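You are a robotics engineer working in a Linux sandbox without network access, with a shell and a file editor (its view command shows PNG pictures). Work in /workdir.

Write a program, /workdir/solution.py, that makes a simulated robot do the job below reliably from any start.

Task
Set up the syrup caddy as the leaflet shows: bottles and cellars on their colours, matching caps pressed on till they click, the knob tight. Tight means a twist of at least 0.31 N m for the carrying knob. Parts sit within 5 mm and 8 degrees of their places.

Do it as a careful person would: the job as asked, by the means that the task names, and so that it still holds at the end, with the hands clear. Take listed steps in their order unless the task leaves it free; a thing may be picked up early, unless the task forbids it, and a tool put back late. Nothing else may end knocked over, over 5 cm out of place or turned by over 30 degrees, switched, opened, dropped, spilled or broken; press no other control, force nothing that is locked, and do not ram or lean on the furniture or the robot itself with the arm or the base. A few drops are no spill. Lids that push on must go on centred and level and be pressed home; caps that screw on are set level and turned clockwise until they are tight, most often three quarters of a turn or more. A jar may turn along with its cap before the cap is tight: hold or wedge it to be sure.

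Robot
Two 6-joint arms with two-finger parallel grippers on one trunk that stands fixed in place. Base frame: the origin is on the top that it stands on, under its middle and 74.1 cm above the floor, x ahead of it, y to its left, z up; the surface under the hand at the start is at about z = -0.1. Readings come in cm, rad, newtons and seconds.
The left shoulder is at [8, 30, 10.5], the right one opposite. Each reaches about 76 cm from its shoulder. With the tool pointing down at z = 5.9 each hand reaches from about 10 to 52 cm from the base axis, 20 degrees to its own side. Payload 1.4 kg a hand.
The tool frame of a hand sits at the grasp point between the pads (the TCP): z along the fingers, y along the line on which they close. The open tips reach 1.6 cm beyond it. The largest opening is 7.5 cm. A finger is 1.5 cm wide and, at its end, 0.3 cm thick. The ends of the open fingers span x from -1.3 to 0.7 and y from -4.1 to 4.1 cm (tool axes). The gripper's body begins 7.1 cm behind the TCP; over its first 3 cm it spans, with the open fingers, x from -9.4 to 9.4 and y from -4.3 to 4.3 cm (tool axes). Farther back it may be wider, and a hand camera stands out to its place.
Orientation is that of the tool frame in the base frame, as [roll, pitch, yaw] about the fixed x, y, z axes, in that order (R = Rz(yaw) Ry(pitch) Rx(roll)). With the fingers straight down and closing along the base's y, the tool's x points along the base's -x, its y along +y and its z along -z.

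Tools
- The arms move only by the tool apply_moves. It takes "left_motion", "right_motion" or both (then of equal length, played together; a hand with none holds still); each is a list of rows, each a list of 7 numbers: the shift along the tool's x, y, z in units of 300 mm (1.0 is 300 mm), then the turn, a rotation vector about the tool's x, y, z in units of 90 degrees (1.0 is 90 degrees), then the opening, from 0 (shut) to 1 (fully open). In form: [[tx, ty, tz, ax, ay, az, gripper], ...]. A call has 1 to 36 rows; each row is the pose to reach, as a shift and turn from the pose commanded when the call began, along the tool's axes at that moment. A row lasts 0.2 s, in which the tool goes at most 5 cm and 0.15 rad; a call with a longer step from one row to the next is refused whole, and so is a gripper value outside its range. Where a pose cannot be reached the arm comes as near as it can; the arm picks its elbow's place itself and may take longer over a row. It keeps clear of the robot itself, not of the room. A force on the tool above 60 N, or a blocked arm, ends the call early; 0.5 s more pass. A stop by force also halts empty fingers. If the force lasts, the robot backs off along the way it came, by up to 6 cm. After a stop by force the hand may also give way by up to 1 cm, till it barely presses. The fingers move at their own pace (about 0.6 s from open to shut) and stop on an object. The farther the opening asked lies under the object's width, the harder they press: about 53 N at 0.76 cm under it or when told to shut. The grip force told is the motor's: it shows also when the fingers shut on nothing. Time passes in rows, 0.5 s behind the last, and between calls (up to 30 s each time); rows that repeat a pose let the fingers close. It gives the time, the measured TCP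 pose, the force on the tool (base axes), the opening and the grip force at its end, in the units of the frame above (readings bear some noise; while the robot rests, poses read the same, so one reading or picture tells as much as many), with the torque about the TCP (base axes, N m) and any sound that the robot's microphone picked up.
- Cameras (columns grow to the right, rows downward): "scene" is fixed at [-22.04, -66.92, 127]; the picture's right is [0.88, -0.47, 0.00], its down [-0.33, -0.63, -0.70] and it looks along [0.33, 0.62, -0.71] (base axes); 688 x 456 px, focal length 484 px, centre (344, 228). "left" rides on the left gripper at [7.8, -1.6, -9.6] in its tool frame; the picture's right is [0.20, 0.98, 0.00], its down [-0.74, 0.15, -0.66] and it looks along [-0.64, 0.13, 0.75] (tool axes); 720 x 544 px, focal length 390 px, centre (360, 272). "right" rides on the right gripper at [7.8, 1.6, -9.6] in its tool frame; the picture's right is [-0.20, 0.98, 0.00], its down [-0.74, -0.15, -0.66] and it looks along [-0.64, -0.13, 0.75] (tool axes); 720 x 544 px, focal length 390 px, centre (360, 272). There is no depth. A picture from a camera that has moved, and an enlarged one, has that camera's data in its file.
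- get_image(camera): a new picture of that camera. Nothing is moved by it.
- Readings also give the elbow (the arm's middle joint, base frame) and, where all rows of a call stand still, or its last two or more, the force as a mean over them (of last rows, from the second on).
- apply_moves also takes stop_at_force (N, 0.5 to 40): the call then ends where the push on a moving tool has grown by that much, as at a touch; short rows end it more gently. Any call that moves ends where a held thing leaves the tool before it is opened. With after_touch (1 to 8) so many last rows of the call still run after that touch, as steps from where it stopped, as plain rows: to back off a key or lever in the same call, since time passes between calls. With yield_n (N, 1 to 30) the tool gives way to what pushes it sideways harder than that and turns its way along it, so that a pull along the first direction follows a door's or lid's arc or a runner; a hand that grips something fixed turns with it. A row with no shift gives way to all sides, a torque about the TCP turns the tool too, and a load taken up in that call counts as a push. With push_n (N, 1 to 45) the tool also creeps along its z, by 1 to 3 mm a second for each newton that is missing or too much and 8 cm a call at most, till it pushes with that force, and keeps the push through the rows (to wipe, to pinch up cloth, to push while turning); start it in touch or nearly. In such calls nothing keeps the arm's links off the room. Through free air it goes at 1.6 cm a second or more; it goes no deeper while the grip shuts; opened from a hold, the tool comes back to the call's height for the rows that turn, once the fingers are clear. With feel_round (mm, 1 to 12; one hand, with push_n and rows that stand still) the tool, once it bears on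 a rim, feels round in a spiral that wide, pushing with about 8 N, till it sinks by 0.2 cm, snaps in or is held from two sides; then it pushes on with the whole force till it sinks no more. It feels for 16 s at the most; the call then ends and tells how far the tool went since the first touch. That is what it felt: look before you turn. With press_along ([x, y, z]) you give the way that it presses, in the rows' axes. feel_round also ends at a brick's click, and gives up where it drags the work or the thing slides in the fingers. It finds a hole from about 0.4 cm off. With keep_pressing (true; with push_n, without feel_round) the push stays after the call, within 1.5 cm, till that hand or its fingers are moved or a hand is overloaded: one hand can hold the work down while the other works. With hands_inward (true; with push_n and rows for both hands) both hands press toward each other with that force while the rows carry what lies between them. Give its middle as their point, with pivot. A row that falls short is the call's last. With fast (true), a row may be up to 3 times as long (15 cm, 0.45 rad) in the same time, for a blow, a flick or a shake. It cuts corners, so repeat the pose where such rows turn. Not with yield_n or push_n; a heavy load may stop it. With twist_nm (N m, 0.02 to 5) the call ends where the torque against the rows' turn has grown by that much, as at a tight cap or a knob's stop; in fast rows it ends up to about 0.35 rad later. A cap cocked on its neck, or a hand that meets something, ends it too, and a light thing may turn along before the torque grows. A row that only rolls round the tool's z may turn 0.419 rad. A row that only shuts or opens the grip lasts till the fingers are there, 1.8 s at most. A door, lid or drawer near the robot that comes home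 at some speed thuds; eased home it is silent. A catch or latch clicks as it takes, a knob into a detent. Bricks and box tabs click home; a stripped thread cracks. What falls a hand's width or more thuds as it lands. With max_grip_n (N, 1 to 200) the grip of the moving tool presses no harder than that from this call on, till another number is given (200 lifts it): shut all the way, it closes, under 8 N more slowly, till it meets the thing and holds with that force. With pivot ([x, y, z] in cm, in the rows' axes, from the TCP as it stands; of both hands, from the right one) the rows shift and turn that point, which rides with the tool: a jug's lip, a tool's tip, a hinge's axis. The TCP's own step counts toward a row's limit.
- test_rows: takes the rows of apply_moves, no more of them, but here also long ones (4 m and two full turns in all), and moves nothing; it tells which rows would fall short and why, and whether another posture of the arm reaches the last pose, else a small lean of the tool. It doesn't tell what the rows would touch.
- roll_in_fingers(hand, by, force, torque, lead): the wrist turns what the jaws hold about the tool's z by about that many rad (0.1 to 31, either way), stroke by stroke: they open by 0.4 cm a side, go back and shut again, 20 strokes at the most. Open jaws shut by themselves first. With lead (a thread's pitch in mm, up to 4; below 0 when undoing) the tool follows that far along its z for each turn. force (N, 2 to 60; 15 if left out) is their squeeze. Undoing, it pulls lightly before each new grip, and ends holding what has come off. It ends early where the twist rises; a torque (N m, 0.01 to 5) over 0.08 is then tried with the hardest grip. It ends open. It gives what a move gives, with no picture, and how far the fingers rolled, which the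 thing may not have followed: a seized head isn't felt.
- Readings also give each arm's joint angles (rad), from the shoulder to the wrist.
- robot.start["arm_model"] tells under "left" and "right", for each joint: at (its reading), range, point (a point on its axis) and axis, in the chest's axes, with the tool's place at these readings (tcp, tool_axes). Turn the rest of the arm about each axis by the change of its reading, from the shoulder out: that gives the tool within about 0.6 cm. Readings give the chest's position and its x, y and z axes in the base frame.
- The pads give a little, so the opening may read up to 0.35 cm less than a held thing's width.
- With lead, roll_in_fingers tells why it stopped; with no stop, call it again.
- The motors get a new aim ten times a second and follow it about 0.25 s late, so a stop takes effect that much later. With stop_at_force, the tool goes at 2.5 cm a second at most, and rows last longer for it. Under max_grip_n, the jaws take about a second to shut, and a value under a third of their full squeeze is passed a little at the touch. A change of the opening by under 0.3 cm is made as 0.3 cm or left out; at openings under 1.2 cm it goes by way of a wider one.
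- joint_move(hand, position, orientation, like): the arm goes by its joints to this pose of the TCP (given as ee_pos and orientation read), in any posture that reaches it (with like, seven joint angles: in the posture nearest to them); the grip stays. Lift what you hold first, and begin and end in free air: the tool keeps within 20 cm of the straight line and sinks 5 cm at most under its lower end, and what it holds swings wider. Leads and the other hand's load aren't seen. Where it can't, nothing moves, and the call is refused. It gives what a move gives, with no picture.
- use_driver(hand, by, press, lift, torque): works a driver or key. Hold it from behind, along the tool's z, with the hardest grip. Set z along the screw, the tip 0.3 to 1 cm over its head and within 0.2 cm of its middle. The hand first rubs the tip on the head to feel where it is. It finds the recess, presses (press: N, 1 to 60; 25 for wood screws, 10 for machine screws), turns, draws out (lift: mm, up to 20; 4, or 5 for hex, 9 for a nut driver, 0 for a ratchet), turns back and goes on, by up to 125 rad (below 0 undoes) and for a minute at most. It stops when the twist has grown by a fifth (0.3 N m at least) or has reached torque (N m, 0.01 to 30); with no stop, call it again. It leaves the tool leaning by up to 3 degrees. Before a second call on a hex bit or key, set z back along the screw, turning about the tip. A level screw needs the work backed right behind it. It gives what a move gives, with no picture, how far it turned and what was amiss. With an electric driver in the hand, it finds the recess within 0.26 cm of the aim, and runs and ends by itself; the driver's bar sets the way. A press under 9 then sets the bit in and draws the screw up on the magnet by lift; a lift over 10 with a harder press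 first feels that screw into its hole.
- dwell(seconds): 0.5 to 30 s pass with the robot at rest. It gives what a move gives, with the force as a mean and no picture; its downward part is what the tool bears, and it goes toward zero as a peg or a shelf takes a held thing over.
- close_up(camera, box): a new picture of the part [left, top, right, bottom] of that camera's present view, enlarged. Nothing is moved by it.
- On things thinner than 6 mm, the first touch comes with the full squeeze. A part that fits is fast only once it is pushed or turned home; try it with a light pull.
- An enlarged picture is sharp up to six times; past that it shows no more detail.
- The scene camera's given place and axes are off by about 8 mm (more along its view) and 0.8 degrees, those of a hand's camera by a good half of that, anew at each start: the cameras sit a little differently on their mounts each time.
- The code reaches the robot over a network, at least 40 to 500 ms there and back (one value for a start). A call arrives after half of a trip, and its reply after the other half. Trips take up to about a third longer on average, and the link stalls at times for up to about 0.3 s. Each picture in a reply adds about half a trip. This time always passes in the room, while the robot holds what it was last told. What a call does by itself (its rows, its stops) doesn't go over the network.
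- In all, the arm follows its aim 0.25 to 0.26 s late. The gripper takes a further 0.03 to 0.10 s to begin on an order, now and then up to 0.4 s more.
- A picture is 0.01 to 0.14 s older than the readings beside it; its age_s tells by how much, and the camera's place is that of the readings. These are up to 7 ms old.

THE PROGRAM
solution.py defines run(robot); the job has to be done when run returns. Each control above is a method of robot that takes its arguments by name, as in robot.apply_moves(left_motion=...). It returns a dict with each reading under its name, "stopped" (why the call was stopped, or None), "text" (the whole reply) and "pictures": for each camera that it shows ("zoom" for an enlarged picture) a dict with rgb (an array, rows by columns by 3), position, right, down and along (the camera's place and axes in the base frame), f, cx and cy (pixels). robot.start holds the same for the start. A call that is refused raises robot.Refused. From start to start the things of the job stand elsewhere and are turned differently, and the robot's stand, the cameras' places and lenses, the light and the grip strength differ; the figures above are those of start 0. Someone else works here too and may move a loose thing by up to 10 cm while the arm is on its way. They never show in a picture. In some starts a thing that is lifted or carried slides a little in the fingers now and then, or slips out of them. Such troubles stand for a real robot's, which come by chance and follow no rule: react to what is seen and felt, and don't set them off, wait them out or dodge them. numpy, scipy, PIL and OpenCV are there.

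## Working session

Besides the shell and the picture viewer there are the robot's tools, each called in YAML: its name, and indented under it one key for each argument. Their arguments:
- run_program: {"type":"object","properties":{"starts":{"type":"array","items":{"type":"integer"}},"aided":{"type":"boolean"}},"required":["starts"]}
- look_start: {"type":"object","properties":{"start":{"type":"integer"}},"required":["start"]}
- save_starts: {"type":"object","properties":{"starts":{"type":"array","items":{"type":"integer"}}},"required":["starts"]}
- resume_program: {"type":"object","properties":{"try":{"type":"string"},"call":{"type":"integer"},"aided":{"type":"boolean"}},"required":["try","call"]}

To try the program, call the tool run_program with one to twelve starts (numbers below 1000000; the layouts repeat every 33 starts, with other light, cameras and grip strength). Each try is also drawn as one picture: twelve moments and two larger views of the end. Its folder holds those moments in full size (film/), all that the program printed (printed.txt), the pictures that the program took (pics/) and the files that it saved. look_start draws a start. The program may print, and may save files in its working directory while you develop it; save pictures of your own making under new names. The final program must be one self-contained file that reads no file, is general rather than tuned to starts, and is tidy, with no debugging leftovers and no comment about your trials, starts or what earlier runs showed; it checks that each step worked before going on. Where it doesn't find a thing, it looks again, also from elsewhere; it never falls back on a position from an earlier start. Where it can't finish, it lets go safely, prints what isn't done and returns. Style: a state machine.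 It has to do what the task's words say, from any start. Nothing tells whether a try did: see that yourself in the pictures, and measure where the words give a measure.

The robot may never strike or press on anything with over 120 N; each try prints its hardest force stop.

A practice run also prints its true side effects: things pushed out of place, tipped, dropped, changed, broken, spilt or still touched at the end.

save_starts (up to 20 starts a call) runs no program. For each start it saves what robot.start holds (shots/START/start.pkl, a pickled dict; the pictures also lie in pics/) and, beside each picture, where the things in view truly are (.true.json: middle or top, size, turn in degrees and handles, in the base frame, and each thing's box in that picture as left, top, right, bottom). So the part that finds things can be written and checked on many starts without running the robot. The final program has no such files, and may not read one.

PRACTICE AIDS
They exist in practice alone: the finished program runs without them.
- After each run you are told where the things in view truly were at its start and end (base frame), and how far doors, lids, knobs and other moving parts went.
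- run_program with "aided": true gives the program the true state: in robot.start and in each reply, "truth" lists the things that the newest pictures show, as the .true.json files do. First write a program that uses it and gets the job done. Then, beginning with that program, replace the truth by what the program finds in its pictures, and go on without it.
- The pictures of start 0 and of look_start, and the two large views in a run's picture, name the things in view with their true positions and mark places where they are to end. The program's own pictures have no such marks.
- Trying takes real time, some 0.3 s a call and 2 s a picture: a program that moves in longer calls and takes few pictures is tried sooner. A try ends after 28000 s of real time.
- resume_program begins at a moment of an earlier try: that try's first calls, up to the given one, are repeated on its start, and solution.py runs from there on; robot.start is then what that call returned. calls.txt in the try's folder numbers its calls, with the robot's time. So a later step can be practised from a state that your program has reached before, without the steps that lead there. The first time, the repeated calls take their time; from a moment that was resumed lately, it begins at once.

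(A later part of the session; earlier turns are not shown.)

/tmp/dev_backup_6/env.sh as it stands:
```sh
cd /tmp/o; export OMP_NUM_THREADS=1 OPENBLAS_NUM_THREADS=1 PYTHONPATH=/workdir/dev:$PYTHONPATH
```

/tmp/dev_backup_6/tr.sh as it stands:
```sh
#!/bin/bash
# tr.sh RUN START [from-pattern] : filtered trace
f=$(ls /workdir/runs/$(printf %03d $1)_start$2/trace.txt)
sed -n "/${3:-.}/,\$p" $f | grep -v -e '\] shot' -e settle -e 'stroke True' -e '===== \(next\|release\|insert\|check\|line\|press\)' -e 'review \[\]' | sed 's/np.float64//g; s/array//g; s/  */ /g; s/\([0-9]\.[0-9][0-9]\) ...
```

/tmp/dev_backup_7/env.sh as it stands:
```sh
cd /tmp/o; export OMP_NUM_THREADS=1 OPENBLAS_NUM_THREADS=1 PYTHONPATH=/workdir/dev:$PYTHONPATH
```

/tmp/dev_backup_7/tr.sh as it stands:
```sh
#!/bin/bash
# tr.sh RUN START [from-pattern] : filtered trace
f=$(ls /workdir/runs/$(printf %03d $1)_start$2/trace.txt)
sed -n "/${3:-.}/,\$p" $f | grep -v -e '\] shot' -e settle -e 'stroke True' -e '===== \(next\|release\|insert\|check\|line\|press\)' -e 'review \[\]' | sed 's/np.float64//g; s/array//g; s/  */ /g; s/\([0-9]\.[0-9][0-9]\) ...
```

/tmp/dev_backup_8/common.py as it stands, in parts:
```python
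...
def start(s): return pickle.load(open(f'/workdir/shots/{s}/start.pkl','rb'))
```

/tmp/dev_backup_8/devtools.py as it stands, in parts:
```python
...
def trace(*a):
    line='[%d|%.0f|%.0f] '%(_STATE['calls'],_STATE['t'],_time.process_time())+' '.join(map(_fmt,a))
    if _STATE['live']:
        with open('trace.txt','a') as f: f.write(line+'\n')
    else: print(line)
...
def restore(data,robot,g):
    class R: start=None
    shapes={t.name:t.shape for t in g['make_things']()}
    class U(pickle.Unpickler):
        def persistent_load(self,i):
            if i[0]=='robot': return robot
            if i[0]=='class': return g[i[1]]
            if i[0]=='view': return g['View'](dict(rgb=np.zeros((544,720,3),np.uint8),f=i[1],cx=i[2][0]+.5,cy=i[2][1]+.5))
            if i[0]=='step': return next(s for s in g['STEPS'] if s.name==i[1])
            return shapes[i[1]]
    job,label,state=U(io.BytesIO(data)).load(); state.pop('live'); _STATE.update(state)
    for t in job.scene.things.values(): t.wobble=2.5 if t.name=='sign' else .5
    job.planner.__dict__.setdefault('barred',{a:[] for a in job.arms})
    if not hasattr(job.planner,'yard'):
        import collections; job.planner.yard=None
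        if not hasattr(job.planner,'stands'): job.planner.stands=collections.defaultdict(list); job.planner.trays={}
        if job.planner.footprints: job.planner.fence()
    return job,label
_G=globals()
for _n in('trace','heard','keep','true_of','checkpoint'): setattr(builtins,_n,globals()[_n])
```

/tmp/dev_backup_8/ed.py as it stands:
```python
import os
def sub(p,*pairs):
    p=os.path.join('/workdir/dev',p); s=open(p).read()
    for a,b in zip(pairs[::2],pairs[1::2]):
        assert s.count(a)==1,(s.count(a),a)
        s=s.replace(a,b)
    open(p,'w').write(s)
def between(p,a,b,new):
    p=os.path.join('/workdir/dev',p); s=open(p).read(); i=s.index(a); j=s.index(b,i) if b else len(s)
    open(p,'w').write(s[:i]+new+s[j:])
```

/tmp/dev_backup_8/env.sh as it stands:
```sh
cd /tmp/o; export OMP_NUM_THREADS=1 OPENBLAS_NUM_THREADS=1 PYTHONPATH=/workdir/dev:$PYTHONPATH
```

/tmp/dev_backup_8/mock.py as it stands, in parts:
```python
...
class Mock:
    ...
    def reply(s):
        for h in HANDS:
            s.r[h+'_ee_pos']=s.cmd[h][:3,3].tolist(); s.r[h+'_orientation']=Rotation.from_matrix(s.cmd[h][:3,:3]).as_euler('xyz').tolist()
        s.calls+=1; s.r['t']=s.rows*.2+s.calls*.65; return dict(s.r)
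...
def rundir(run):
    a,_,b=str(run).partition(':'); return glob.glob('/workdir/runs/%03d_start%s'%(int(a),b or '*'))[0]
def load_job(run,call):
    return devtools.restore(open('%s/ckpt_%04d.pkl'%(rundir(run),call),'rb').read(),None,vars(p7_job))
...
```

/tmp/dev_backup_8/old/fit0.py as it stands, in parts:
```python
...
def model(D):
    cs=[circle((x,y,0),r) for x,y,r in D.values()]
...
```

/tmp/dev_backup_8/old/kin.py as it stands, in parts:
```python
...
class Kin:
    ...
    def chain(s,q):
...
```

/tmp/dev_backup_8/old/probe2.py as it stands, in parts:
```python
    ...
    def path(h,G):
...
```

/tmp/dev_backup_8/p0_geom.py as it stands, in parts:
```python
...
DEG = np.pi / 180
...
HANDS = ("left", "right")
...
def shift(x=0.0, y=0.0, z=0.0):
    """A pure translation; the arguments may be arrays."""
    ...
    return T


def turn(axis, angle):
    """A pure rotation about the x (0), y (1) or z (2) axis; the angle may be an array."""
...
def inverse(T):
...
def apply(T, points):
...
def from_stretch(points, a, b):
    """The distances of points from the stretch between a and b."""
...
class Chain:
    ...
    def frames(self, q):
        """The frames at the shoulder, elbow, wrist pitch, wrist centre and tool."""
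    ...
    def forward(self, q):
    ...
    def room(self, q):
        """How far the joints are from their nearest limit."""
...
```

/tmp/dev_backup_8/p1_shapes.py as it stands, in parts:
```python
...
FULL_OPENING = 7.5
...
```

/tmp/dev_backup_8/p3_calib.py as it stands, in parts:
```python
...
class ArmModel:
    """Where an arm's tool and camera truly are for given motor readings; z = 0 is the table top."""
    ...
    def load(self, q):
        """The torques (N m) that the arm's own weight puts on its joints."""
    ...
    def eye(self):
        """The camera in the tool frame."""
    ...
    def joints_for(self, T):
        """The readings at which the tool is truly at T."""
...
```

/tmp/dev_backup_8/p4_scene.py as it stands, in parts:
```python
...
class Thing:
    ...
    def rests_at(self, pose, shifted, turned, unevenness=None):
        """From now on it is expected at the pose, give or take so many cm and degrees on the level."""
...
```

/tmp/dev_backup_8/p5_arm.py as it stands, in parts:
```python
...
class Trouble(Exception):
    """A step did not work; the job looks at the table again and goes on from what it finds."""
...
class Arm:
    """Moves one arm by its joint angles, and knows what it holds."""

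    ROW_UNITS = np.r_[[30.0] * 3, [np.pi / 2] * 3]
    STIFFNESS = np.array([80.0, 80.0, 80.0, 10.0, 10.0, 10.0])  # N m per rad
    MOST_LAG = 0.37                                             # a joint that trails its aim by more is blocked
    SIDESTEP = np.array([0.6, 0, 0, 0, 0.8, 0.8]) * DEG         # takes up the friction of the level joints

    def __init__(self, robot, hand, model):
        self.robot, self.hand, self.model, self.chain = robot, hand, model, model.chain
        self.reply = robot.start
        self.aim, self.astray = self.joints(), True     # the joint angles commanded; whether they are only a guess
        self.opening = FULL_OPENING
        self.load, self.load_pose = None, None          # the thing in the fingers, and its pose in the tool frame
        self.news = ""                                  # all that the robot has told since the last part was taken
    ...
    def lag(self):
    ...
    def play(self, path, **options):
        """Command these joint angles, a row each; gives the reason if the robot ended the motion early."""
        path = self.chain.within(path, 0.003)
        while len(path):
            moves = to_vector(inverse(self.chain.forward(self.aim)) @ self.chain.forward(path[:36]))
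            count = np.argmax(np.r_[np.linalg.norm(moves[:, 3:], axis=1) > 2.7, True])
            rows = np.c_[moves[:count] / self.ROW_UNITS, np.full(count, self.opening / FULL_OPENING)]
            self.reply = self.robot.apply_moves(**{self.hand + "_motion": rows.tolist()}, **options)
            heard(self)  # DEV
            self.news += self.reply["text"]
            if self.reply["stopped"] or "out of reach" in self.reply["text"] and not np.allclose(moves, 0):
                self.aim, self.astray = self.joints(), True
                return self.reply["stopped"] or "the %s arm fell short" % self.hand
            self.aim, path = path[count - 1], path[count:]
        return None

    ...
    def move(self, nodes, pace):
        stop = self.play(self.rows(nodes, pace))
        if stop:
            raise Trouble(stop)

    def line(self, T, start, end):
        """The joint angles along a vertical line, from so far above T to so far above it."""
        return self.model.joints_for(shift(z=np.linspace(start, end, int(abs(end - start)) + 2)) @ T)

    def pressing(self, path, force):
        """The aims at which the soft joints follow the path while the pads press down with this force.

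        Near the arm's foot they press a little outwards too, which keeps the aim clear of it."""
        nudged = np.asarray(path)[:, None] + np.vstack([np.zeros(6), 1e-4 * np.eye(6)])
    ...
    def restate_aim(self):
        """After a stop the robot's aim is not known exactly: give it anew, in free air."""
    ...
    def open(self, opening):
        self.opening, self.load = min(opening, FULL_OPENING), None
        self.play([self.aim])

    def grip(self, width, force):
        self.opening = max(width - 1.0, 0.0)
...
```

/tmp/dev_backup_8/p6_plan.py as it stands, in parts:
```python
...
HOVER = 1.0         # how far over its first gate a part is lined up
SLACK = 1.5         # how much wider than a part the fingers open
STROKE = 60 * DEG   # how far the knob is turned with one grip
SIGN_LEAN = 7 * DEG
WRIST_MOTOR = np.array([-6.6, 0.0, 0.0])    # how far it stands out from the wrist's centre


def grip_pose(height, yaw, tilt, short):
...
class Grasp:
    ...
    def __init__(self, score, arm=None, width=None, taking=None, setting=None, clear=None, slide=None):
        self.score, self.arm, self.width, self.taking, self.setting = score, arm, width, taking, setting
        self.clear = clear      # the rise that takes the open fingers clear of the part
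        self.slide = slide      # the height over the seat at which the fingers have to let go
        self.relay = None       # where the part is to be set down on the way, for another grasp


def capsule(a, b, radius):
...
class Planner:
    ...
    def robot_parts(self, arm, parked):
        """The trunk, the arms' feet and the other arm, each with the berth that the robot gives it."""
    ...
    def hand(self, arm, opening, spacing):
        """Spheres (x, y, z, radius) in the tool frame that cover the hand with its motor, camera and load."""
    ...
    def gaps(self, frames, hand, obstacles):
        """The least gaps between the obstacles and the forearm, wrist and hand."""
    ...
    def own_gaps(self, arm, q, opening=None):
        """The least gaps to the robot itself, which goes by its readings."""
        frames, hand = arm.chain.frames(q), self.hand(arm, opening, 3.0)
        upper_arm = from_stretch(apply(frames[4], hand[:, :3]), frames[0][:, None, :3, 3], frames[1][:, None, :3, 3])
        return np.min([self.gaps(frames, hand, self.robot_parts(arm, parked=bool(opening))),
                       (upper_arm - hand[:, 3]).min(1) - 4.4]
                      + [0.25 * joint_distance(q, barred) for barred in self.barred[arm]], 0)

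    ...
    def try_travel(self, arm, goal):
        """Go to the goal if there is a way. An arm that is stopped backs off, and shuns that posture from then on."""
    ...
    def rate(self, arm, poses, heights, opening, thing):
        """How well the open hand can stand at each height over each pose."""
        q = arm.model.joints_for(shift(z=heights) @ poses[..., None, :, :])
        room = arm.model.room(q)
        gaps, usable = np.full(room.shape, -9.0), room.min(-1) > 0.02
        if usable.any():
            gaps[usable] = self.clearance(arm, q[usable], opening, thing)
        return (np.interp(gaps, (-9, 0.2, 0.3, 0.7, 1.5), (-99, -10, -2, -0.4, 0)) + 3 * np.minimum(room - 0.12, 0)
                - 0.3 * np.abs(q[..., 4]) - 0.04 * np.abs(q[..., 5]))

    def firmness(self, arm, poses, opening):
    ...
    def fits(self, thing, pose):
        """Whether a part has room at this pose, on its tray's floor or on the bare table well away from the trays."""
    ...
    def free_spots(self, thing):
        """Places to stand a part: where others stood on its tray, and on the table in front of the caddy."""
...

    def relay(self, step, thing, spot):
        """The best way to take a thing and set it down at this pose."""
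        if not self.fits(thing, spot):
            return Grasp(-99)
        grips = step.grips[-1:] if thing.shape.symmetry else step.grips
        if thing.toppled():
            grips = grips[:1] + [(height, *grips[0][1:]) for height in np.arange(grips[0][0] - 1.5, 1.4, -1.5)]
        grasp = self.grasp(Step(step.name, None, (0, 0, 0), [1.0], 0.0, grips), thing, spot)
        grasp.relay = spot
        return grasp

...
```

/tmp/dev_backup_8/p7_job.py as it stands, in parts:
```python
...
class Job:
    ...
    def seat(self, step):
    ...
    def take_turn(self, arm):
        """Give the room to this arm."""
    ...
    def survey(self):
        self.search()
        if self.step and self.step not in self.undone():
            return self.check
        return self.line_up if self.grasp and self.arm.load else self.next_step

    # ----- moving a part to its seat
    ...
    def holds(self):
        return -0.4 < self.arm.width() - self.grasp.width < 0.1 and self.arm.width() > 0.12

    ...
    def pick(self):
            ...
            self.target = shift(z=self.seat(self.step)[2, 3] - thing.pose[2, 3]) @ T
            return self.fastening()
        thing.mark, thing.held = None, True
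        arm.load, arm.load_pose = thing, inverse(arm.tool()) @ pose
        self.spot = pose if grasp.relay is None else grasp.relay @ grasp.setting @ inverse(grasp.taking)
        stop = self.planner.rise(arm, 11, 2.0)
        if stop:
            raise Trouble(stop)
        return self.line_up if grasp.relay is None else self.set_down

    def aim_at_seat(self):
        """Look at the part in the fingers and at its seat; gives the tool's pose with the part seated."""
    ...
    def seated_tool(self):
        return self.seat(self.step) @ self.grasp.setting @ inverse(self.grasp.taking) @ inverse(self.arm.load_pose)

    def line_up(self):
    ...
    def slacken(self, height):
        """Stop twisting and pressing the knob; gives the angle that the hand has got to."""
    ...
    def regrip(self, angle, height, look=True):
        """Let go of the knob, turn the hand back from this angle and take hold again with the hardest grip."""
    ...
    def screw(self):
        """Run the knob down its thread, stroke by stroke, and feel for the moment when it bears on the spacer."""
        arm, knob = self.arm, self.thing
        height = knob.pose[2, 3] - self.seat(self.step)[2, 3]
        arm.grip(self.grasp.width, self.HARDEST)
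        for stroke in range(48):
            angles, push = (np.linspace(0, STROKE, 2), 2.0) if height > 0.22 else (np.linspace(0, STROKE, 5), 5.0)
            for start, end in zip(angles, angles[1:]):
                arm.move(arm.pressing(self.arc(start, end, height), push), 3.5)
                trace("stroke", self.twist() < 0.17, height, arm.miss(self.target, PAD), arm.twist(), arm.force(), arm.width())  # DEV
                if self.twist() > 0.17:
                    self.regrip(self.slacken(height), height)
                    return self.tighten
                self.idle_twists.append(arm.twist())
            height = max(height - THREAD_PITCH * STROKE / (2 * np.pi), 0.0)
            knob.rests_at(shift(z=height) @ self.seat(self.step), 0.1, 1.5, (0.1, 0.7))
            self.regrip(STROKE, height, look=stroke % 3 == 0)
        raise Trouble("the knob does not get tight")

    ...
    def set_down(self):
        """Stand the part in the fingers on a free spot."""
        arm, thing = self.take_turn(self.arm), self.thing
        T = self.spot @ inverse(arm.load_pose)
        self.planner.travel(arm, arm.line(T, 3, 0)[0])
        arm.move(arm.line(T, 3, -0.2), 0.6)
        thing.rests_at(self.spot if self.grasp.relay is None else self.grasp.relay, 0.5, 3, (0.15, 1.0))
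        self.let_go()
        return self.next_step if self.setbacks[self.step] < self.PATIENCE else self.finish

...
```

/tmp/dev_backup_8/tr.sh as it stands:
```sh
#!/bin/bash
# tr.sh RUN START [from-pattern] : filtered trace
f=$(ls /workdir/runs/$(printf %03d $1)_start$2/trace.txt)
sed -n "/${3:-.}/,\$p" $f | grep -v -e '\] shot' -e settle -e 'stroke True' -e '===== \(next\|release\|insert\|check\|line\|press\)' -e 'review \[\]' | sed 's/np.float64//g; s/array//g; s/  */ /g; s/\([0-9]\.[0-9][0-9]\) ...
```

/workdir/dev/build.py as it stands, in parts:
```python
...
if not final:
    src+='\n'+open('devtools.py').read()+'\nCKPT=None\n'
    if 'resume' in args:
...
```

```bash
cd /workdir/dev; . ./env.sh; cat > /tmp/o/e1.py <<'EOF'
from ed import *
sub('p5_arm.py',''' or "out of reach" in self.reply["text"] and not np.allclose(moves, 0):''',''' or "out of reach" in self.reply["text"]:''',
'''        self.opening, self.load = min(opening, FULL_OPENING), None
        self.play([self.aim])
''','''        self.opening, self.load = min(opening, FULL_OPENING), None
        if self.play([self.aim]):
            self.restate_aim()
''',
'''    MOST_LAG = 0.37                                             # a joint that trails its aim by more is blocked
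''','''    FREE_LAG = 0.055                                            # in free air no joint trails its aim by more
    MOST_LAG = 0.37                                             # a joint that trails its aim by more is blocked
''')
sub('p6_plan.py',
'''        self.relay = None       # where the part is to be set down on the way, for another grasp
''','''        self.relay = None       # where the part is to be set down on the way, for another grasp
        self.tried = []         # where it was to be set down before
''',
'''        return np.min([self.gaps(frames, hand, self.robot_parts(arm, parked=bool(opening))),
                       (upper_arm - hand[:, 3]).min(1) - 4.4]
''','''        shoulder = np.linalg.norm((frames[4] @ arm.model.mount - frames[0])[:, :3, 3], axis=1)
        return np.min([self.gaps(frames, hand, self.robot_parts(arm, parked=bool(opening))),
                       (upper_arm - hand[:, 3]).min(1) - 4.4, shoulder - 8.2]
''',
'''        if stop:
            raise Trouble(stop)
        return True

    def travel(self, arm, goal):
        if not self.try_travel(arm, goal):
''','''        if stop:
            raise Trouble(stop)
        if np.abs(arm.lag()).max() > arm.FREE_LAG:
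            trace("LAGS", arm.lag() / DEG)  # DEV
            arm.restate_aim()
            arm.move([goal], 1.0)
        return True

    def travel(self, arm, goal):
        if arm.chain.room(goal) < -0.02 or not self.try_travel(arm, goal):
''',
'''                - 0.3 * np.abs(q[..., 4]) - 0.04 * np.abs(q[..., 5]))
''','''                + 0.7 * np.minimum(q[..., 2] + arm.chain.bend - 0.9, 0) - np.abs(q[..., 4:]) @ (0.3, 0.04))
''',
'''    def relay(self, step, thing, spot):
''','''    def landing(self, grasp, spot, tool):
        """A spot for the part in the fingers, with the tool's pose for it: these, unless they are hard to get to."""
        arm, thing = grasp.arm, grasp.arm.load
        corners = apply(spot, thing.shape.corners)
        turns = turn(2, np.arange(0, 360, 15) * DEG) @ shift(*-corners[:, :2].mean(0), -corners[:, 2].min())
        motions = [place @ turned for place in self.free_spots(thing) for turned in turns]
        motions = np.array([np.eye(4)] + [motion for motion in motions if self.fits(thing, motion @ spot)])
        scores = self.rate(arm, motions @ tool, np.arange(4.0), grasp.width + SLACK, thing).min(-1)
        scores[0] += 3
        for tried in grasp.tried:
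            scores -= 5 * (np.linalg.norm((motions @ spot - tried)[:, :2, 3], axis=1) < 2)
        motion = motions[scores.argmax()]
        trace("landing", scores.argmax(), scores.max(), scores[0], (motion @ spot)[:3, 3])  # DEV
        grasp.tried.append(motion @ spot)
        return motion @ spot, motion @ tool

    def relay(self, step, thing, spot):
''')
sub('p7_job.py',
'''        return self.line_up if self.grasp and self.arm.load else self.next_step
''','''        return self.carrying() if self.grasp and self.arm.load else self.next_step
''',
'''self.grasp.width < 0.1 and''','''self.grasp.width < 0.2 and''',
'''        return self.line_up if grasp.relay is None else self.set_down

''','''        return self.carrying()

    def carrying(self):
        return self.line_up if self.grasp.relay is None else self.set_down

''',
'''        return self.seat(self.step) @ self.grasp.setting @ inverse(self.grasp.taking) @ inverse(self.arm.load_pose)
''','''        """The tool's pose with the part seated. If the arm can no longer take it, the part has to be taken anew."""
        arm, grasp = self.arm, self.grasp
        T = self.seat(self.step) @ grasp.setting @ inverse(grasp.taking) @ inverse(arm.load_pose)
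        if arm.model.room(arm.line(T, self.step.mouth + HOVER, grasp.slide)).min() < -0.015:
            grasp.relay = self.spot
            raise Trouble("the %s cannot reach its seat as it is held" % self.step.name)
        return T
''',
'''            self.regrip(STROKE, height, look=stroke % 3 == 0)
''','''            self.regrip(self.slacken(height), height, look=stroke % 3 == 0)
''',
'''        arm, thing = self.take_turn(self.arm), self.thing
        T = self.spot @ inverse(arm.load_pose)
        self.planner.travel(arm, arm.line(T, 3, 0)[0])
        arm.move(arm.line(T, 3, -0.2), 0.6)
        thing.rests_at(self.spot if self.grasp.relay is None else self.grasp.relay, 0.5, 3, (0.15, 1.0))
''','''        arm, spot = self.take_turn(self.arm), self.spot if self.grasp.relay is None else self.grasp.relay
        spot, T = self.planner.landing(self.grasp, spot, self.spot @ inverse(arm.load_pose))
        self.planner.travel(arm, arm.line(T, 3, 0)[0])
        arm.move(arm.line(T, 3, -0.2), 0.6)
        self.thing.rests_at(spot, 0.5, 3, (0.15, 1.0))
''')
sub('devtools.py','''    return job,label
''','''    if job.grasp: job.grasp.__dict__.setdefault('tried',[])
    return job,label
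''')
EOF
python /tmp/o/e1.py
cat > /tmp/o/camsh.py <<'EOF'
from mock import *
import os
S=start(0); M={h:ArmModel(S,h) for h in HANDS}; out=[]
for d in sorted(glob.glob('/workdir/runs/0[34][0-9]_start*')):
    for f in sorted(glob.glob(d+'/ckpt_*'))[::1]:
        try: job,label=devtools.restore(open(f,'rb').read(),None,vars(p7_job)) if os.path.getsize(f)<1.5e6 and d.split('/')[-1][:3] in('041','037') else (None,None)
        except Exception as e: continue
        if not job or not job.grasp or label!='line_up' or not job.arm.load: continue
        a=job.arm; q=a.model.joints_for(job.spot@job.grasp.taking); F=a.chain.frames(q)
        out.append((np.linalg.norm((F[4]@a.model.mount-F[0])[:3,3]),f[-30:],job.step.name))
print(len(out)); [print(o) for o in sorted(out)[:12]]
EOF
timeout 550 python /tmp/o/camsh.py
```

```text
188
(np.float64(7.623138760209257), 'uns/037_start117/ckpt_0174.pkl', 'knob')
(np.float64(7.857049306813778), 'uns/041_start145/ckpt_0162.pkl', 'knob')
(np.float64(7.911570909000819), 'uns/037_start102/ckpt_0161.pkl', 'knob')
(np.float64(8.005309012249558), 'uns/037_start100/ckpt_0127.pkl', 'white cellar')
(np.float64(8.01945074842788), 'uns/041_start142/ckpt_0123.pkl', 'white cellar')
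(np.float64(8.14809551364199), 'uns/041_start145/ckpt_0142.pkl', 'long spacer')
(np.float64(8.150261473825871), 'uns/037_start105/ckpt_0166.pkl', 'white cellar')
(np.float64(8.291007287066869), 'uns/037_start103/ckpt_0129.pkl', 'white cellar')
(np.float64(8.434220554229297), 'uns/041_start137/ckpt_0123.pkl', 'white cellar')
(np.float64(8.43626869079495), 'uns/041_start148/ckpt_0108.pkl', 'black cellar')
(np.float64(8.463218087821103), 'uns/041_start133/ckpt_0116.pkl', 'black cellar')
(np.float64(8.549230174174417), 'uns/037_start100/ckpt_0107.pkl', 'black cellar')
```

```bash
cd /workdir/dev; . ./env.sh; grep -c "would meet" /workdir/runs/*/trace.txt | grep -v ':0'; cat > /tmp/o/camsh2.py <<'EOF'
from mock import *
def show(tag,a,q):
    F=a.chain.frames(q); B=inverse(shift(*a.chain.foot)@turn(2,q[0]))
    cam=(B@F[4]@a.model.mount)[:3,3]
    print(tag,a.hand[0],(q/DEG).round(0),'cam',cam.round(1),'d %.2f'%np.linalg.norm(cam-a.chain.shoulder),'tcp',(B@F[4])[:3,3].round(1),'body+',apply(B@F[4],(9.4,0,-7.1)).round(1),apply(B@F[4],(9.4,0,-10.1)).round(1),'tilt',round(np.degrees(np.pi-q[1:4].sum())))
for r,c in [('37:117',174),('41:145',162),('37:102',161),('37:100',127),('41:142',123),('41:145',142),('37:105',166),('37:103',129)]:
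    job,_=load_job(r,c); a=job.arm; show('ok ',a,a.model.joints_for(job.spot@job.grasp.taking))
last=sorted(glob.glob(rundir('41:150')+'/ckpt_*'))[-1]; job,label=load_job('41:150',int(last[-8:-4])); a=job.arms[1]
for q in job.planner.barred[a]: show('BAD',a,q)
for q in a.line(job.spot@inverse(a.load_pose),3,0): show('goal',a,q)
print(a.load_pose, job.grasp.note)
EOF
python /tmp/o/camsh2.py; sed -n 255,275p /workdir/runs/041_start150/trace.txt | cut -c1-250
```

```text
/workdir/runs/020_start15/trace.txt:1
/workdir/runs/021_start1/trace.txt:62
/workdir/runs/021_start5/trace.txt:24
/workdir/runs/021_start7/trace.txt:42
/workdir/runs/021_start9/trace.txt:1
/workdir/runs/022_start1/trace.txt:3
/workdir/runs/023_start4/trace.txt:1
/workdir/runs/025_start18/trace.txt:9
/workdir/runs/025_start5/trace.txt:12
/workdir/runs/026_start18/trace.txt:6
/workdir/runs/027_start18/trace.txt:1
/workdir/runs/041_start150/trace.txt:6
ok  r [-46. -27. 144.  51.   4.  22.] cam [ 7.   5.6 11.5] d 7.62 tcp [15.5  0.5  3.9] body+ [5.6 4.6 8.8] [ 4.9  4.8 11.7] tilt 12
ok  r [-13. -27. 147.  44.   6.  21.] cam [8.  5.  9.5] d 7.86 tcp [17.1 -0.2  2.7] body+ [6.8 3.8 6.7] [5.9 4.1 9.6] tilt 16
ok  r [  2. -26. 145.  47.   6.  22.] cam [ 7.9  5.2 10.2] d 7.91 tcp [16.6 -0.1  3. ] body+ [6.5 4.1 7.4] [ 5.8  4.4 10.3] tilt 14
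ok  l [ 48. -29. 139.  63.  -1. -21.] cam [ 5.  -5.8 15.1] d 8.01 tcp [12.8 -1.3  6.4] body+ [ 3.3 -4.8 12.4] [ 3.  -4.9 15.3] tilt 7
ok  l [  2. -25. 137.  55.  -4. -14.] cam [ 7.9 -4.1 14.1] d 8.02 tcp [17.  -0.   6.4] body+ [ 6.6 -2.8 11.2] [ 6.  -3.  14.1] tilt 12
ok  r [  5. -22. 140.  50.   3.  16.] cam [ 8.7  4.4 12.1] d 8.15 tcp [17.7  0.2  4.5] body+ [7.3 3.2 9.4] [ 6.7  3.4 12.3] tilt 13
ok  l [  4. -29. 140.  60.  -5. -25.] cam [ 6.3 -6.  13.9] d 8.15 tcp [14.1 -0.5  5.8] body+ [ 4.6 -5.  11.2] [ 4.2 -5.3 14.1] tilt 9
ok  l [-34. -29. 137.  56.  -6. -17.] cam [ 7.8 -4.4 14.4] d 8.29 tcp [17.2  0.4  7.5] body+ [ 6.7 -3.1 11.5] [ 5.8 -3.4 14.4] tilt 16
BAD r [-37. -66. 160.  25.   0.   2.] cam [9.4 2.  7.7] d 8.17 tcp [21.6  0.1 10. ] body+ [10.8  0.4  5.2] [8.2 0.5 6.6] tilt 61
BAD r [-38. -58. 155.  29.  -6.   6.] cam [9.2 3.6 9.6] d 8.09 tcp [21.6  2.3 10.3] body+ [10.4  2.5  6.8] [8.  2.1 8.5] tilt 55
BAD r [-34. -58. 153.  30.   2.   6.] cam [9.6 2.6 9.9] d 8.06 tcp [21.8 -0.2 10.8] body+ [10.6  1.1  7.2] [8.2 1.3 8.9] tilt 55
BAD r [-32. -54. 151.  33.   1.   8.] cam [ 9.   3.2 10.5] d 7.73 tcp [21.3  0.4 10.1] body+ [9.8 1.8 7.6] [7.5 1.8 9.6] tilt 49
BAD r [-33. -52. 157.  26.   3.  -6.] cam [ 9.4 -0.1  7.5] d 7.97 tcp [21.8 -1.4  7.3] body+ [10.3 -2.   4.9] [ 8.  -1.8  6.9] tilt 49
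BAD r [-39. -57. 149.  33.   1.   2.] cam [ 9.4  1.8 11.6] d 7.68 tcp [21.7 -0.3 12.5] body+ [10.5  0.2  9. ] [ 8.   0.3 10.7] tilt 55
goal r [-36. -59. 157.  30.   1.   2.] cam [8.4 1.8 8.1] d 7.09 tcp [20.8 -0.1  8.5] body+ [9.4 0.3 5.4] [7.1 0.3 7.3] tilt 52
goal r [-36. -59. 159.  28.   1.   1.] cam [8.4 1.8 7.4] d 7.37 tcp [20.8 -0.1  7.7] body+ [9.4 0.3 4.7] [7.1 0.3 6.5] tilt 52
goal r [-36. -59. 160.  27.   1.   1.] cam [8.4 1.8 6.6] d 7.72 tcp [20.8 -0.1  7. ] body+ [9.4 0.3 3.9] [7.1 0.3 5.8] tilt 52
goal r [-36. -59. 162.  25.   1.   1.] cam [8.4 1.8 5.9] d 8.11 tcp [20.8 -0.   6.2] body+ [9.4 0.3 3.2] [7.1 0.3 5. ] tilt 52
goal r [-36. -59. 164.  23.   0.   1.] cam [8.4 1.8 5.1] d 8.56 tcp [20.8 -0.   5.5] body+ [9.4 0.3 2.4] [7.1 0.3 4.3] tilt 52
[[ 0.    0.48 -0.88  3.55]
 [ 1.   -0.    0.    0.  ]
 [-0.   -0.88 -0.48  2.96]
 [ 0.    0.    0.    1.  ]] right rank 0 score -1.73 tilt 68 take -0.30 set -1.42 slide 0.0
[170|395|100]   at long spacer [ 22.8  -41.06   1.62  78.03] [  25.7  -41.8   -0.3 -102.    90. ]
[170|395|100] ===== next_step long spacer
[170|395|100] ===== pick long spacer
[170|395|103] grasp right rank 0 score -1.73 tilt 68 take -0.30 set -1.42 slide 0.0 [ 23.38 -42.47]
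[172|416|103] shot 51 right
[172|416|103] hover (63, 0.8571428571428571) [ 0.05  0.03  0.04 -0.    0.   -0.  ]
[172|416|103] review [] 47 0.98
[174|418|103] shot 52 right
[174|418|103] hover (63, 0.7936507936507936) [ 0.    0.02  0.03 -0.    0.   -0.  ]
[174|418|103] review [] 0 0
[175|420|103]    settle [ 0.06 -0.12  0.33] [ 0.    0.48  0.3  -0.33 -0.21  0.14]
[176|421|103]    settle [-0.09  0.04 -0.1 ] [ 0.03  0.36  0.1  -0.19 -0.2  -0.18]
[177|423|103] gripped 2.48 2.60 26.10 [-0.1   0.1  -0.19]
[178|425|103] ===== set_down long spacer
[179|431|104]    heard ["right hand out of reach, approached as far as the arm can: row 21 (row 21: the arm would meet the robot's body; short by 0.9 cm and 0.035 rad)"]
[180|433|104] TROUBLE set_down the right arm fell short [ 24.1 -45.    9.8 -87.  177. ]
[180|433|104] ===== recover long spacer
[181|435|104] ===== survey long spacer
[181|435|104] memory 328.47
[185|443|104] shot 53 left
[188|451|105] shot 54 left
```

```bash
cd /workdir/dev; . ./env.sh; cat > /tmp/o/camsh3.py <<'EOF'
from mock import *
import os
OK=[];BAD=[]
def rel(a,q):
    T=inverse(shift(*a.chain.foot)@turn(2,q[0]))@a.chain.forward(q)
    if a.hand=='left': Mi=np.diag([1,-1,1,1.]); T=Mi@T@Mi
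    return T
if not os.path.exists('camsh.pkl'):
    for d in sorted(glob.glob('/workdir/runs/0[34][0-9]_start*')):
        for f in sorted(glob.glob(d+'/ckpt_*')):
            if os.path.getsize(f)>1.5e6: continue
            try: job,label=devtools.restore(open(f,'rb').read(),None,vars(p7_job))
            except Exception as e: continue
            if not job.grasp or label not in('line_up','set_down') or not job.arm.load or d.endswith('150'): continue
            a=job.arm
            for q in a.line(job.spot@job.grasp.taking,0,job.grasp.clear): OK.append(rel(a,q))
    last=sorted(glob.glob(rundir('41:150')+'/ckpt_*'))[-1]; job,label=load_job('41:150',int(last[-8:-4])); a=job.arms[1]
    BAD=[rel(a,q) for q in job.planner.barred[a]]
    pickle.dump((np.array(OK),np.array(BAD)),open('camsh.pkl','wb'))
OK,BAD=pickle.load(open('camsh.pkl','rb')); print(len(OK))
res=[]
for p in itertools.product(np.arange(4,12,1.),(0,1.6),np.arange(-17,-8,1.)):
  for name,(a,b) in dict(sh=((2,0,10.5),)*2,col=((0,0,0),(0,0,9)),col2=((2,0,5),(2,0,10.5)),col3=((2,0,8),(2,0,10.5)),ax=((2,-2,10.5),(2,2,10.5))).items():
    o,bd=(from_stretch(apply(X,p),np.array(a),np.array(b)) for X in(OK,BAD))
    res.append((round(o.min()-bd.max(),2),[float(x) for x in p],name,round(o.min(),2),bd.round(1)))
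for r in sorted(res,key=lambda r:-r[0])[:12]: print(r)
for r in sorted([r for r in res if r[1][2]>=-13],key=lambda r:-r[0])[:12]: print(r)
EOF
timeout 570 python /tmp/o/camsh3.py
```

```text
1525
(np.float64(2.91), [9.0, 1.6, -16.0], 'col', np.float64(9.8), array([4. , 5.7, 6.1, 6.9, 4.2, 6.8]))
(np.float64(2.89), [8.0, 1.6, -17.0], 'col', np.float64(10.76), array([4.1, 6.4, 6.8, 7.8, 4.9, 7.9]))
(np.float64(2.86), [7.0, 1.6, -17.0], 'col', np.float64(11.68), array([5. , 7.3, 7.7, 8.7, 5.9, 8.8]))
(np.float64(2.86), [11.0, 0.0, -16.0], 'col', np.float64(7.34), array([2.3, 3.2, 3.5, 4.3, 3.1, 4.5]))
(np.float64(2.83), [8.0, 1.6, -16.0], 'col', np.float64(10.59), array([4.6, 6.5, 6.9, 7.7, 5.2, 7.8]))
(np.float64(2.81), [9.0, 1.6, -17.0], 'col', np.float64(9.85), array([3.4, 5.6, 6. , 7. , 3.9, 6.9]))
(np.float64(2.79), [10.0, 1.6, -16.0], 'col', np.float64(8.93), array([3.5, 4.9, 5.3, 6.1, 3.3, 5.9]))
(np.float64(2.76), [10.0, 0.0, -16.0], 'col', np.float64(8.24), array([2.8, 4. , 4.4, 5.2, 3.8, 5.5]))
(np.float64(2.72), [11.0, 0.0, -17.0], 'col', np.float64(7.39), array([1.5, 3. , 3.4, 4.6, 2.7, 4.7]))
(np.float64(2.7), [10.0, 0.0, -17.0], 'col', np.float64(8.33), array([2. , 3.9, 4.3, 5.4, 3.5, 5.6]))
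(np.float64(2.68), [10.0, 1.6, -16.0], 'ax', np.float64(5.97), array([1.7, 1.8, 2.1, 3.2, 1.2, 3.3]))
(np.float64(2.67), [9.0, 0.0, -17.0], 'col', np.float64(9.27), array([2.7, 4.8, 5.2, 6.2, 4.3, 6.6]))
(np.float64(1.81), [9.0, 1.6, -13.0], 'sh', np.float64(7.07), array([4.9, 5.1, 5.1, 5.3, 4.4, 4.9]))
(np.float64(1.81), [9.0, 1.6, -13.0], 'col2', np.float64(7.07), array([4.4, 5.1, 5.1, 5.3, 4.1, 4.9]))
(np.float64(1.81), [9.0, 1.6, -13.0], 'col3', np.float64(7.07), array([4.4, 5.1, 5.1, 5.3, 4.1, 4.9]))
(np.float64(1.79), [10.0, 1.6, -13.0], 'col', np.float64(8.37), array([5.8, 6.3, 6.5, 6.6, 5.4, 6.4]))
(np.float64(1.78), [8.0, 1.6, -13.0], 'sh', np.float64(7.66), array([5. , 5.5, 5.7, 5.9, 4.8, 5.8]))
(np.float64(1.78), [8.0, 1.6, -13.0], 'col2', np.float64(7.66), array([4.8, 5.5, 5.7, 5.9, 4.7, 5.8]))
(np.float64(1.78), [8.0, 1.6, -13.0], 'col3', np.float64(7.66), array([4.8, 5.5, 5.7, 5.9, 4.7, 5.8]))
(np.float64(1.73), [9.0, 1.6, -13.0], 'col', np.float64(9.03), array([6.2, 6.9, 7.1, 7.3, 6.1, 7.3]))
(np.float64(1.65), [11.0, 1.6, -13.0], 'col', np.float64(7.61), array([5.4, 5.8, 6. , 6. , 4.8, 5.6]))
(np.float64(1.62), [10.0, 1.6, -13.0], 'col2', np.float64(6.37), array([4. , 4.7, 4.7, 4.8, 3.4, 4.2]))
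(np.float64(1.62), [10.0, 1.6, -13.0], 'col3', np.float64(6.37), array([4. , 4.7, 4.7, 4.8, 3.4, 4.2]))
(np.float64(1.46), [7.0, 1.6, -13.0], 'sh', np.float64(8.14), array([5.3, 6.1, 6.3, 6.6, 5.4, 6.7]))
```

```bash
cd /workdir/dev; . ./env.sh; cat > /tmp/o/camsh4.py <<'EOF'
from mock import *
OK,BAD=pickle.load(open('camsh.pkl','rb'))
for p in [(9,0,-13),(9,1.6,-13),(10,2,-12.2),(8.5,0,-13)]:
    o,bd=(np.linalg.norm(apply(X,p)-(2,0,10.5),axis=1) for X in(OK,BAD)); print(p,np.sort(o)[:5],bd)
EOF
python /tmp/o/camsh4.py; cat /workdir/dev/t4.py
```

```text
(9, 0, -13) [5.83 5.87 6.09 6.14 6.19] [4.44 4.22 4.26 4.22 4.64 4.51]
(9, 1.6, -13) [7.07 7.29 7.3  7.31 7.31] [4.88 5.06 5.12 5.26 4.38 4.94]
(10, 2, -12.2) [6.5  6.51 6.72 6.75 6.79] [5.86 5.59 5.55 5.43 4.97 4.78]
(8.5, 0, -13) [6.04 6.08 6.37 6.4  6.52] [4.47 4.49 4.56 4.59 4.82 4.96]
from mock import *
import sys
builtins.trace=lambda *a: None
route=Planner.route
def timed(self,arm,goal):
    t0=time.time(); out=route(self,arm,goal)
    if time.time()-t0>.5: pickle.dump((self,arm,goal),open('/tmp/o/hard_%d_%d.pkl'%(N,r.calls),'wb'))
    return out
Planner.route=timed
for N in map(int,sys.argv[1:]):
    n=N%33; r=Mock(n); j=Job(r); j.begin(); rng=np.random.default_rng(N)
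    for a in j.arms: a.model.errors[:6]=rng.normal(size=6)*a.model.DOUBT[:6]*(N>32)
    oracle(j,n); P=j.planner; P.fence(); out=[]; t0=time.time(); tr=0
    for st in STEPS:
        t=j.scene.things[st.name]; seat=j.scene.things[st.mate].pose@st.seat; tag=''.join(w[:2] for w in st.name.split())
        while t.mark:
            try: g=P.plan(st,t)
            except Trouble: out.append(tag+':NONE'); break
            a=g.arm; w=g.note.split(); s='%s:%s%s%s/%.1f'%(tag,a.hand[0].upper(),"'"*int(w[2]),w[6],-g.score)+('s%.0f'%g.slide if g.slide else '')+('RELAY' if g.relay is not None else '')
            t1=time.time()
            try:
                P.park([b for b in j.arms if b is not a][0]); a.opening=g.width+SLACK; r.r[a.hand+'_gripper_width']=a.opening; a.reply=r.reply()
                T=t.pose@g.taking; P.travel(a,a.line(T,g.clear,0)[0]); a.move(a.line(T,g.clear,0),1); r.held[a.hand]=g.width; a.grip(g.width,20); a.load,a.load_pose,t.mark,t.held=t,inverse(g.taking),None,True
                P.rise(a,11); T=(seat if g.relay is None else g.relay)@g.setting; L=a.line(T,st.mouth+HOVER,g.slide); P.travel(a,L[0]); a.move(L,1)
                r.held[a.hand]=0; a.open(g.width+SLACK); P.rise(a,max(g.clear,st.mouth-g.slide if st.slide else 0))
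            except Trouble as e: s+='!!%s'%(a.load is not None); a.load=None; r.held[a.hand]=0; P.rise(a,10)
            tr+=time.time()-t1
            if g.score<-1.3 or '!!' in s: out.append(s)
            if g.relay is None: break
            t.rests_at(g.relay,.1,1)
        t.rests_at(seat,.1,1); t.placed=True
    print(N,'%.0fs/%.0fs'%(time.time()-t0,tr),' '.join(out),flush=True)
```

```bash
cd /workdir/dev; . ./env.sh; cat > /tmp/o/e2.py <<'EOF'
from ed import *
sub('p6_plan.py',
'''        shoulder = np.linalg.norm((frames[4] @ arm.model.mount - frames[0])[:, :3, 3], axis=1)
''','''        shoulder = np.linalg.norm(apply(frames[4], arm.model.mount[:3, 3] + CAMERA_BACK) - frames[0][:, :3, 3], axis=1)
''','shoulder - 8.2]','shoulder - 5.7]',
'''WRIST_MOTOR = np.array([-6.6, 0.0, 0.0])    # how far it stands out from the wrist's centre
''','''WRIST_MOTOR = np.array([-6.6, 0.0, 0.0])    # how far it stands out from the wrist's centre
CAMERA_BACK = np.array([1.2, 0.0, -3.4])    # how far the camera reaches back from its lens
''')
EOF
python /tmp/o/e2.py; (python /workdir/dev/t4.py 0 1 2 3 4 5 6 7 8 9 > t4a.txt 2>&1 & python /workdir/dev/t4.py 10 11 12 13 14 15 16 17 18 19 > t4b.txt 2>&1; wait); cat t4a.txt t4b.txt
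```

```text
0 47s/13s 
1 42s/10s 
2 41s/7s shsp:L12/1.5s6
3 46s/9s shsp:R'28/2.2s6
4 58s/9s shsp:R'12/1.5s6 blbo:R'40/1.4
5 50s/10s reca:L'0/1.3
6 43s/13s losp:L52/1.7
7 64s/10s 
8 51s/14s si:R32/1.3
9 49s/10s shsp:R'20/1.8s6
10 45s/7s shsp:R'12/2.3s6
11 44s/9s 
12 47s/8s shsp:L44/1.8s4
13 54s/10s shsp:R'16/1.6s6
14 67s/12s whce:L8/4.2RELAY whce:R16/2.7 blbo:L48/1.3 yebo:R'52/1.7 blca:L40/1.4 reca:L'24/1.6 yeca:L28/2.0
15 49s/12s si:R'36/2.1
16 40s/10s 
17 51s/10s 
18 58s/16s rebo:R'28/1.4 reca:R'12/1.9
19 49s/11s blbo:L'24/1.9
```

```bash
cd /workdir/dev; python build.py dev "stop=green bottle" resume 41:142 174
```

```text
try 041_start142 call 174
2444 lines
```

resume_program:
  try: "041_start142"
  call: 174
  aided: true

```text
start 142: the program ran to its end; ended at 836 s after 268 calls; force stops 0; side effects: none; picture: runs/042_start142/film.png
truly, at the start (base frame, cm): syrup caddy base middle [26.3, 2.9, 6.3], turned -171.0 degrees; maple syrup bottle middle [42.8, 20.4, 4.3], turned -88.0 degrees; cherry syrup bottle middle [42.2, 34.4, 4.3], turned -88.0 degrees; blueberry syrup bottle middle [42.5, 27.4, 4.3], turned -88.0 degrees; apple syrup bottle middle [36.1, 30.7, 4.3], turned -88.0 degrees; small salt cellar middle [23.3, 30.7, 3.2], turned -88.0 degrees; small pepper cellar middle [22.8, 25.2, 3.2], turned 131.0 degrees; guide plate middle [43.0, -19.6, 2.0], turned -89.0 degrees; long spacer middle [26.9, -14.0, 2.5], turned -5.0 degrees; hotcake sign middle [25.8, -24.6, 3.2], turned -89.0 degrees; yellow pour cap middle [30.2, 34.0, 1.1], turned -88.0 degrees; red pour cap middle [30.8, 20.0, 1.1], turned -88.0 degrees; blue pour cap middle [29.9, 27.8, 1.1], turned -86.0 degrees; green pour cap middle [36.8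, 18.2, 1.1], turned -70.0 degrees; carrying knob middle [31.9, -26.4, 1.4], turned -89.0 degrees; grey drying tray middle [33.5, 27.1, -0.4], turned -88.0 degrees
truly, at the end (base frame, cm): syrup caddy base middle [25.1, 2.8, 6.3], turned -171.0 degrees; maple syrup bottle middle [42.7, 20.4, 4.3], turned -88.0 degrees; cherry syrup bottle middle [42.2, 34.4, 4.3], turned -88.0 degrees; blueberry syrup bottle middle [42.5, 27.4, 4.3], turned -88.0 degrees; apple syrup bottle middle [36.1, 30.7, 4.3], turned -88.0 degrees; small salt cellar middle [24.4, 7.7, 4.0], turned 175.0 degrees; small pepper cellar middle [25.4, -0.3, 4.0], turned 141.0 degrees; guide plate middle [24.9, 3.6, 4.5], turned 9.0 degrees; long spacer middle [25.0, 3.6, 9.1], turned -26.0 degrees; hotcake sign middle [25.8, -24.6, 3.2], turned -89.0 degrees; yellow pour cap middle [30.2, 34.0, 1.1], turned -88.0 degrees; red pour cap middle [30.8, 20.0, 1.1], turned -88.0 degrees; blue pour cap middle [29.9, 27.8, 1.1], turned -86.0 degrees; green pour cap middle [36.8, 18.2, 1.1], turned -70.0 degrees; carrying knob middle [25.0, 3.6, 14.1], turned -25.0 degrees; red napkin middle [26.8, 54.2, 0.5], its own corners [[22.9, 56.8, -0.9], [19.6, 48.0, 0.4], [25.9, 39.8, -0.7], [37.9, 62.7, -0.9]], 37% lying open
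The knob is tight: 0.54 N m.
```

```bash
cd /workdir/dev; grep -e "out of reach" -e LAGS -e TROUBLE -e tighten -e centre /workdir/runs/042_start142/trace.txt | cut -c1-200;  python build.py dev "stop=knob" resume 41:150 170
```

```text
[180|375|1] centre 120 0.82 [-0.   0.2] [0.25 0.16] -0.02 [  26.17    3.69   -0.9  -171.      0.  ]
[197|405|1] centre 120 0.80 [-0.04  0.01] [ 0.24 -0.  ] -0.04 [  26.07    3.69   -0.9  -171.      0.  ]
[214|434|1] centre 121 0.77 [-0.05 -0.02] [ 0.07 -0.04] -0.01 [  25.97    3.69   -0.9  -171.      0.  ]
[231|464|2] centre 120 0.78 [-0.11 -0.01] [ 0.01 -0.05] -0.01 [  25.97    3.69   -0.9  -171.      0.  ]
[248|494|2] centre 121 0.78 [-0.06 -0.02] [ 0.21 -0.08] -0.03 [  25.87    3.69   -0.9  -171.      0.  ]
[265|523|2] centre 121 0.75 [-0.08  0.01] [ 0.18 -0.07] -0.01 [  25.77    3.69   -0.9  -171.      0.  ]
[282|553|2] centre 121 0.75 [-0.13 -0.01] [ 0.06 -0.02] -0.04 [  25.67    3.69   -0.9  -171.      0.  ]
[299|582|3] centre 121 0.81 [-0.07  0.01] [ 0.23 -0.  ] -0.03 [  25.57    3.69   -0.9  -171.      0.  ]
[319|616|3] centre 121 0.74 [-0.16 -0.02] [ 0.21 -0.06] -0.02 [  25.47    3.69   -0.9  -171.      0.  ]
[345|659|3] centre 120 0.80 [-0.09  0.06] [0.14 0.06] -0.01 [  25.27    3.69   -0.9  -171.      0.  ]
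[371|701|3] centre 111 0.80 [-0.1  -0.04] [ 0.14 -0.02] -0.05 [  25.16    3.69   -0.9  -170.      0.  ]
[397|743|4] centre 109 0.79 [-0.11 -0.01] [0.18 0.06] 0.01 [  25.06    3.69   -0.9  -170.      0.  ]
[422|783|4] centre 114 0.82 [-0.14  0.  ] [0.06 0.1 ] -0.04 [  24.97    3.59   -0.9  -171.      0.  ]
[424|785|4] ===== tighten knob
[425|788|4] tighten 3.00 0.31 [-0.17 -0.19  0.  ] [ 2.5  1.7 13.9] [2.31 0.64 2.61] 3.46
[426|790|4] tighten 6.00 0.51 [-0.2  -0.19 -0.01] [ 1.2  0.6 11.2] [1.91 1.   3.91] 3.46
[427|791|4] tighten 9.00 0.57 [-0.16 -0.22 -0.01] [ 0.9  0.4 12.6] [2.22 0.92 4.05] 3.46
try 041_start150 call 170
2444 lines
```

resume_program:
  try: "041_start150"
  call: 170
  aided: true

```text
start 150: the program ran to its end; ended at 456 s after 32 calls; force stops 0; side effects: none; picture: runs/043_start150/film.png
truly, at the start (base frame, cm): syrup caddy base middle [23.0, -23.2, 7.1], turned -113.0 degrees; maple syrup bottle middle [44.7, -10.9, 5.0], turned -103.0 degrees; cherry syrup bottle middle [47.9, 2.7, 5.0], turned -103.0 degrees; blueberry syrup bottle middle [46.3, -4.1, 5.0], turned -103.0 degrees; apple syrup bottle middle [40.9, 0.7, 5.0], turned -103.0 degrees; small salt cellar middle [29.5, 6.2, 3.9], turned 31.0 degrees; small pepper cellar middle [28.7, -3.3, 3.9], turned -136.0 degrees; guide plate middle [32.8, -50.7, 2.7], turned -104.0 degrees; short spacer middle [23.3, -42.6, 1.5], turned 11.0 degrees; long spacer middle [18.0, -56.3, 3.3], turned -151.0 degrees; hotcake sign middle [14.9, -50.9, 4.0], turned -104.0 degrees; yellow pour cap middle [36.2, 5.4, 1.9], turned -103.0 degrees; red pour cap middle [33.0, -8.2, 1.9], turned -103.0 degrees; blue pour cap middle [34.6, -1.4, 1.9], turned -103.0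 degrees; green pour cap middle [39.5, -6.6, 1.9], turned -103.0 degrees; carrying knob middle [17.2, -40.8, 2.2], turned 138.0 degrees
truly, at the end (base frame, cm): syrup caddy base middle [23.0, -23.2, 7.1], turned -113.0 degrees; maple syrup bottle middle [44.7, -10.9, 5.0], turned -103.0 degrees; cherry syrup bottle middle [47.9, 2.7, 5.0], turned -103.0 degrees; blueberry syrup bottle middle [46.3, -4.1, 5.0], turned -103.0 degrees; apple syrup bottle middle [40.9, 0.7, 5.0], turned -103.0 degrees; small salt cellar middle [18.3, -21.5, 4.7], turned -18.0 degrees; small pepper cellar middle [25.8, -24.3, 4.7], turned 104.0 degrees; guide plate middle [22.2, -22.9, 5.2], turned -110.0 degrees; long spacer middle [22.3, -22.9, 9.9], turned 51.0 degrees; hotcake sign middle [14.9, -50.9, 4.0], turned -104.0 degrees; yellow pour cap middle [36.2, 5.4, 1.9], turned -103.0 degrees; red pour cap middle [33.0, -8.2, 1.9], turned -103.0 degrees; blue pour cap middle [34.6, -1.4, 1.9], turned -103.0 degrees; green pour cap middle [39.5, -6.6, 1.9], turned -103.0 degrees; carrying knob middle [20.9, -48.5, 2.0], turned -154.0 degrees; red napkin middle [39.4, 25.4, 1.3], its own corners [[36.5, 29.1, -0.1], [30.6, 21.6, 1.2], [34.2, 11.9, 0.0], [52.5, 30.2, -0.1]], 37% lying open
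```

```bash
cd /workdir/dev; ./tr.sh 43 150 | head -30;  python build.py dev "stop=knob" resume 41:150 178
```

```text
[170|395|1] ===== pick long spacer
[170|395|6] grasp right rank 0 score -2.05 tilt 68 take -0.30 set -1.74 slide 0.0 [ 23.38 -42.47]
[172|403|6] hover (63, 0.80) [-0.01 0.03 0.07 -0. -0. -0. ]
[174|405|7] hover (63, 0.82) [-0. 0.02 0.01 -0. -0. -0. ]
[177|411|7] gripped 2.48 2.60 31.30 [-0.12 0.08 -0.14]
[178|413|7] ===== set_down long spacer
[178|413|7] landing 0 1.09 1.09 [ 23.38 -42.47 0.4 ]
[182|422|7] ===== pick long spacer
[182|422|8] grasp right rank 0 score -0.62 tilt 20 take -0.09 set -0.35 slide 0.0 False
[184|427|9] hover (109, 0.80) [-0.01 0.01 -0.01 -0. -0. -0. ]
[186|429|9] hover (115, 0.67) [ 0.01 0.02 -0.02 -0. -0. -0. ]
[188|433|9] gripped 2.48 2.60 30.30 [-0.11 -0.02 0.01]
[191|440|9] in hand (80, 0.71, ([-0.01, -0.05, -0.02, 0.22, 0.95, -0. ])) (78, 0.74, ([-0.04, -0.06, -0. , 0.05, 1.31, 0.03])) [ 22.5 -22.9 15.2 51. 179. ]
[191|440|10] follow (360, 0.73, ([ 0. , 0.05, -0.04, -0.09, 0.04, 0.02])) (358, 0.79, ([-0.02, 0.07, -0.08, -0.03, 0.23, 0.24]))
[194|444|10] in hand (80, 0.79, ([-0.04, -0.01, 0.02, -0.02, 0.31, 0.01])) (79, 0.72, ([-0.03, -0.01, 0.02, -0.03, 0.26, -0. ])) [ 22.2 -22.8 15.2 52. 180. ]
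[194|444|11] follow (354, 0.79, ([-0.02, 0.03, -0.02, -0.01, 0.11, 0.05])) (354, 0.81, ([-0.03, 0.04, -0.04, 0. , 0.16, 0.09]))
[198|451|11] peck 0 [0. 0.] [-0. 0.02 0.28] [ 0.02 -0.08 -0.58] [1.5 0.1 0.9]
[199|453|11] down 0.00 [0.01 0.04 0.09] [-0.1 -0.4 0.8]
[202|456|11] follow (449, 0.71, ([-0.04, -0.06, -0. , -0.19, 0.01, 0.25])) (446, 0.77, ([-0.05, -0.08, -0.01, -0.39, 0. , 0.58]))
[202|456|12] check (78, 0.80, 0) [0. 0.1 0.02] 0.13 [ 22.3 -22.9 6.8 51. 180. ] [ 22.26 -22.89 -0.2 -113. 0. ]
[202|456|12] ===== pick knob
try 041_start150 call 178
2444 lines
```

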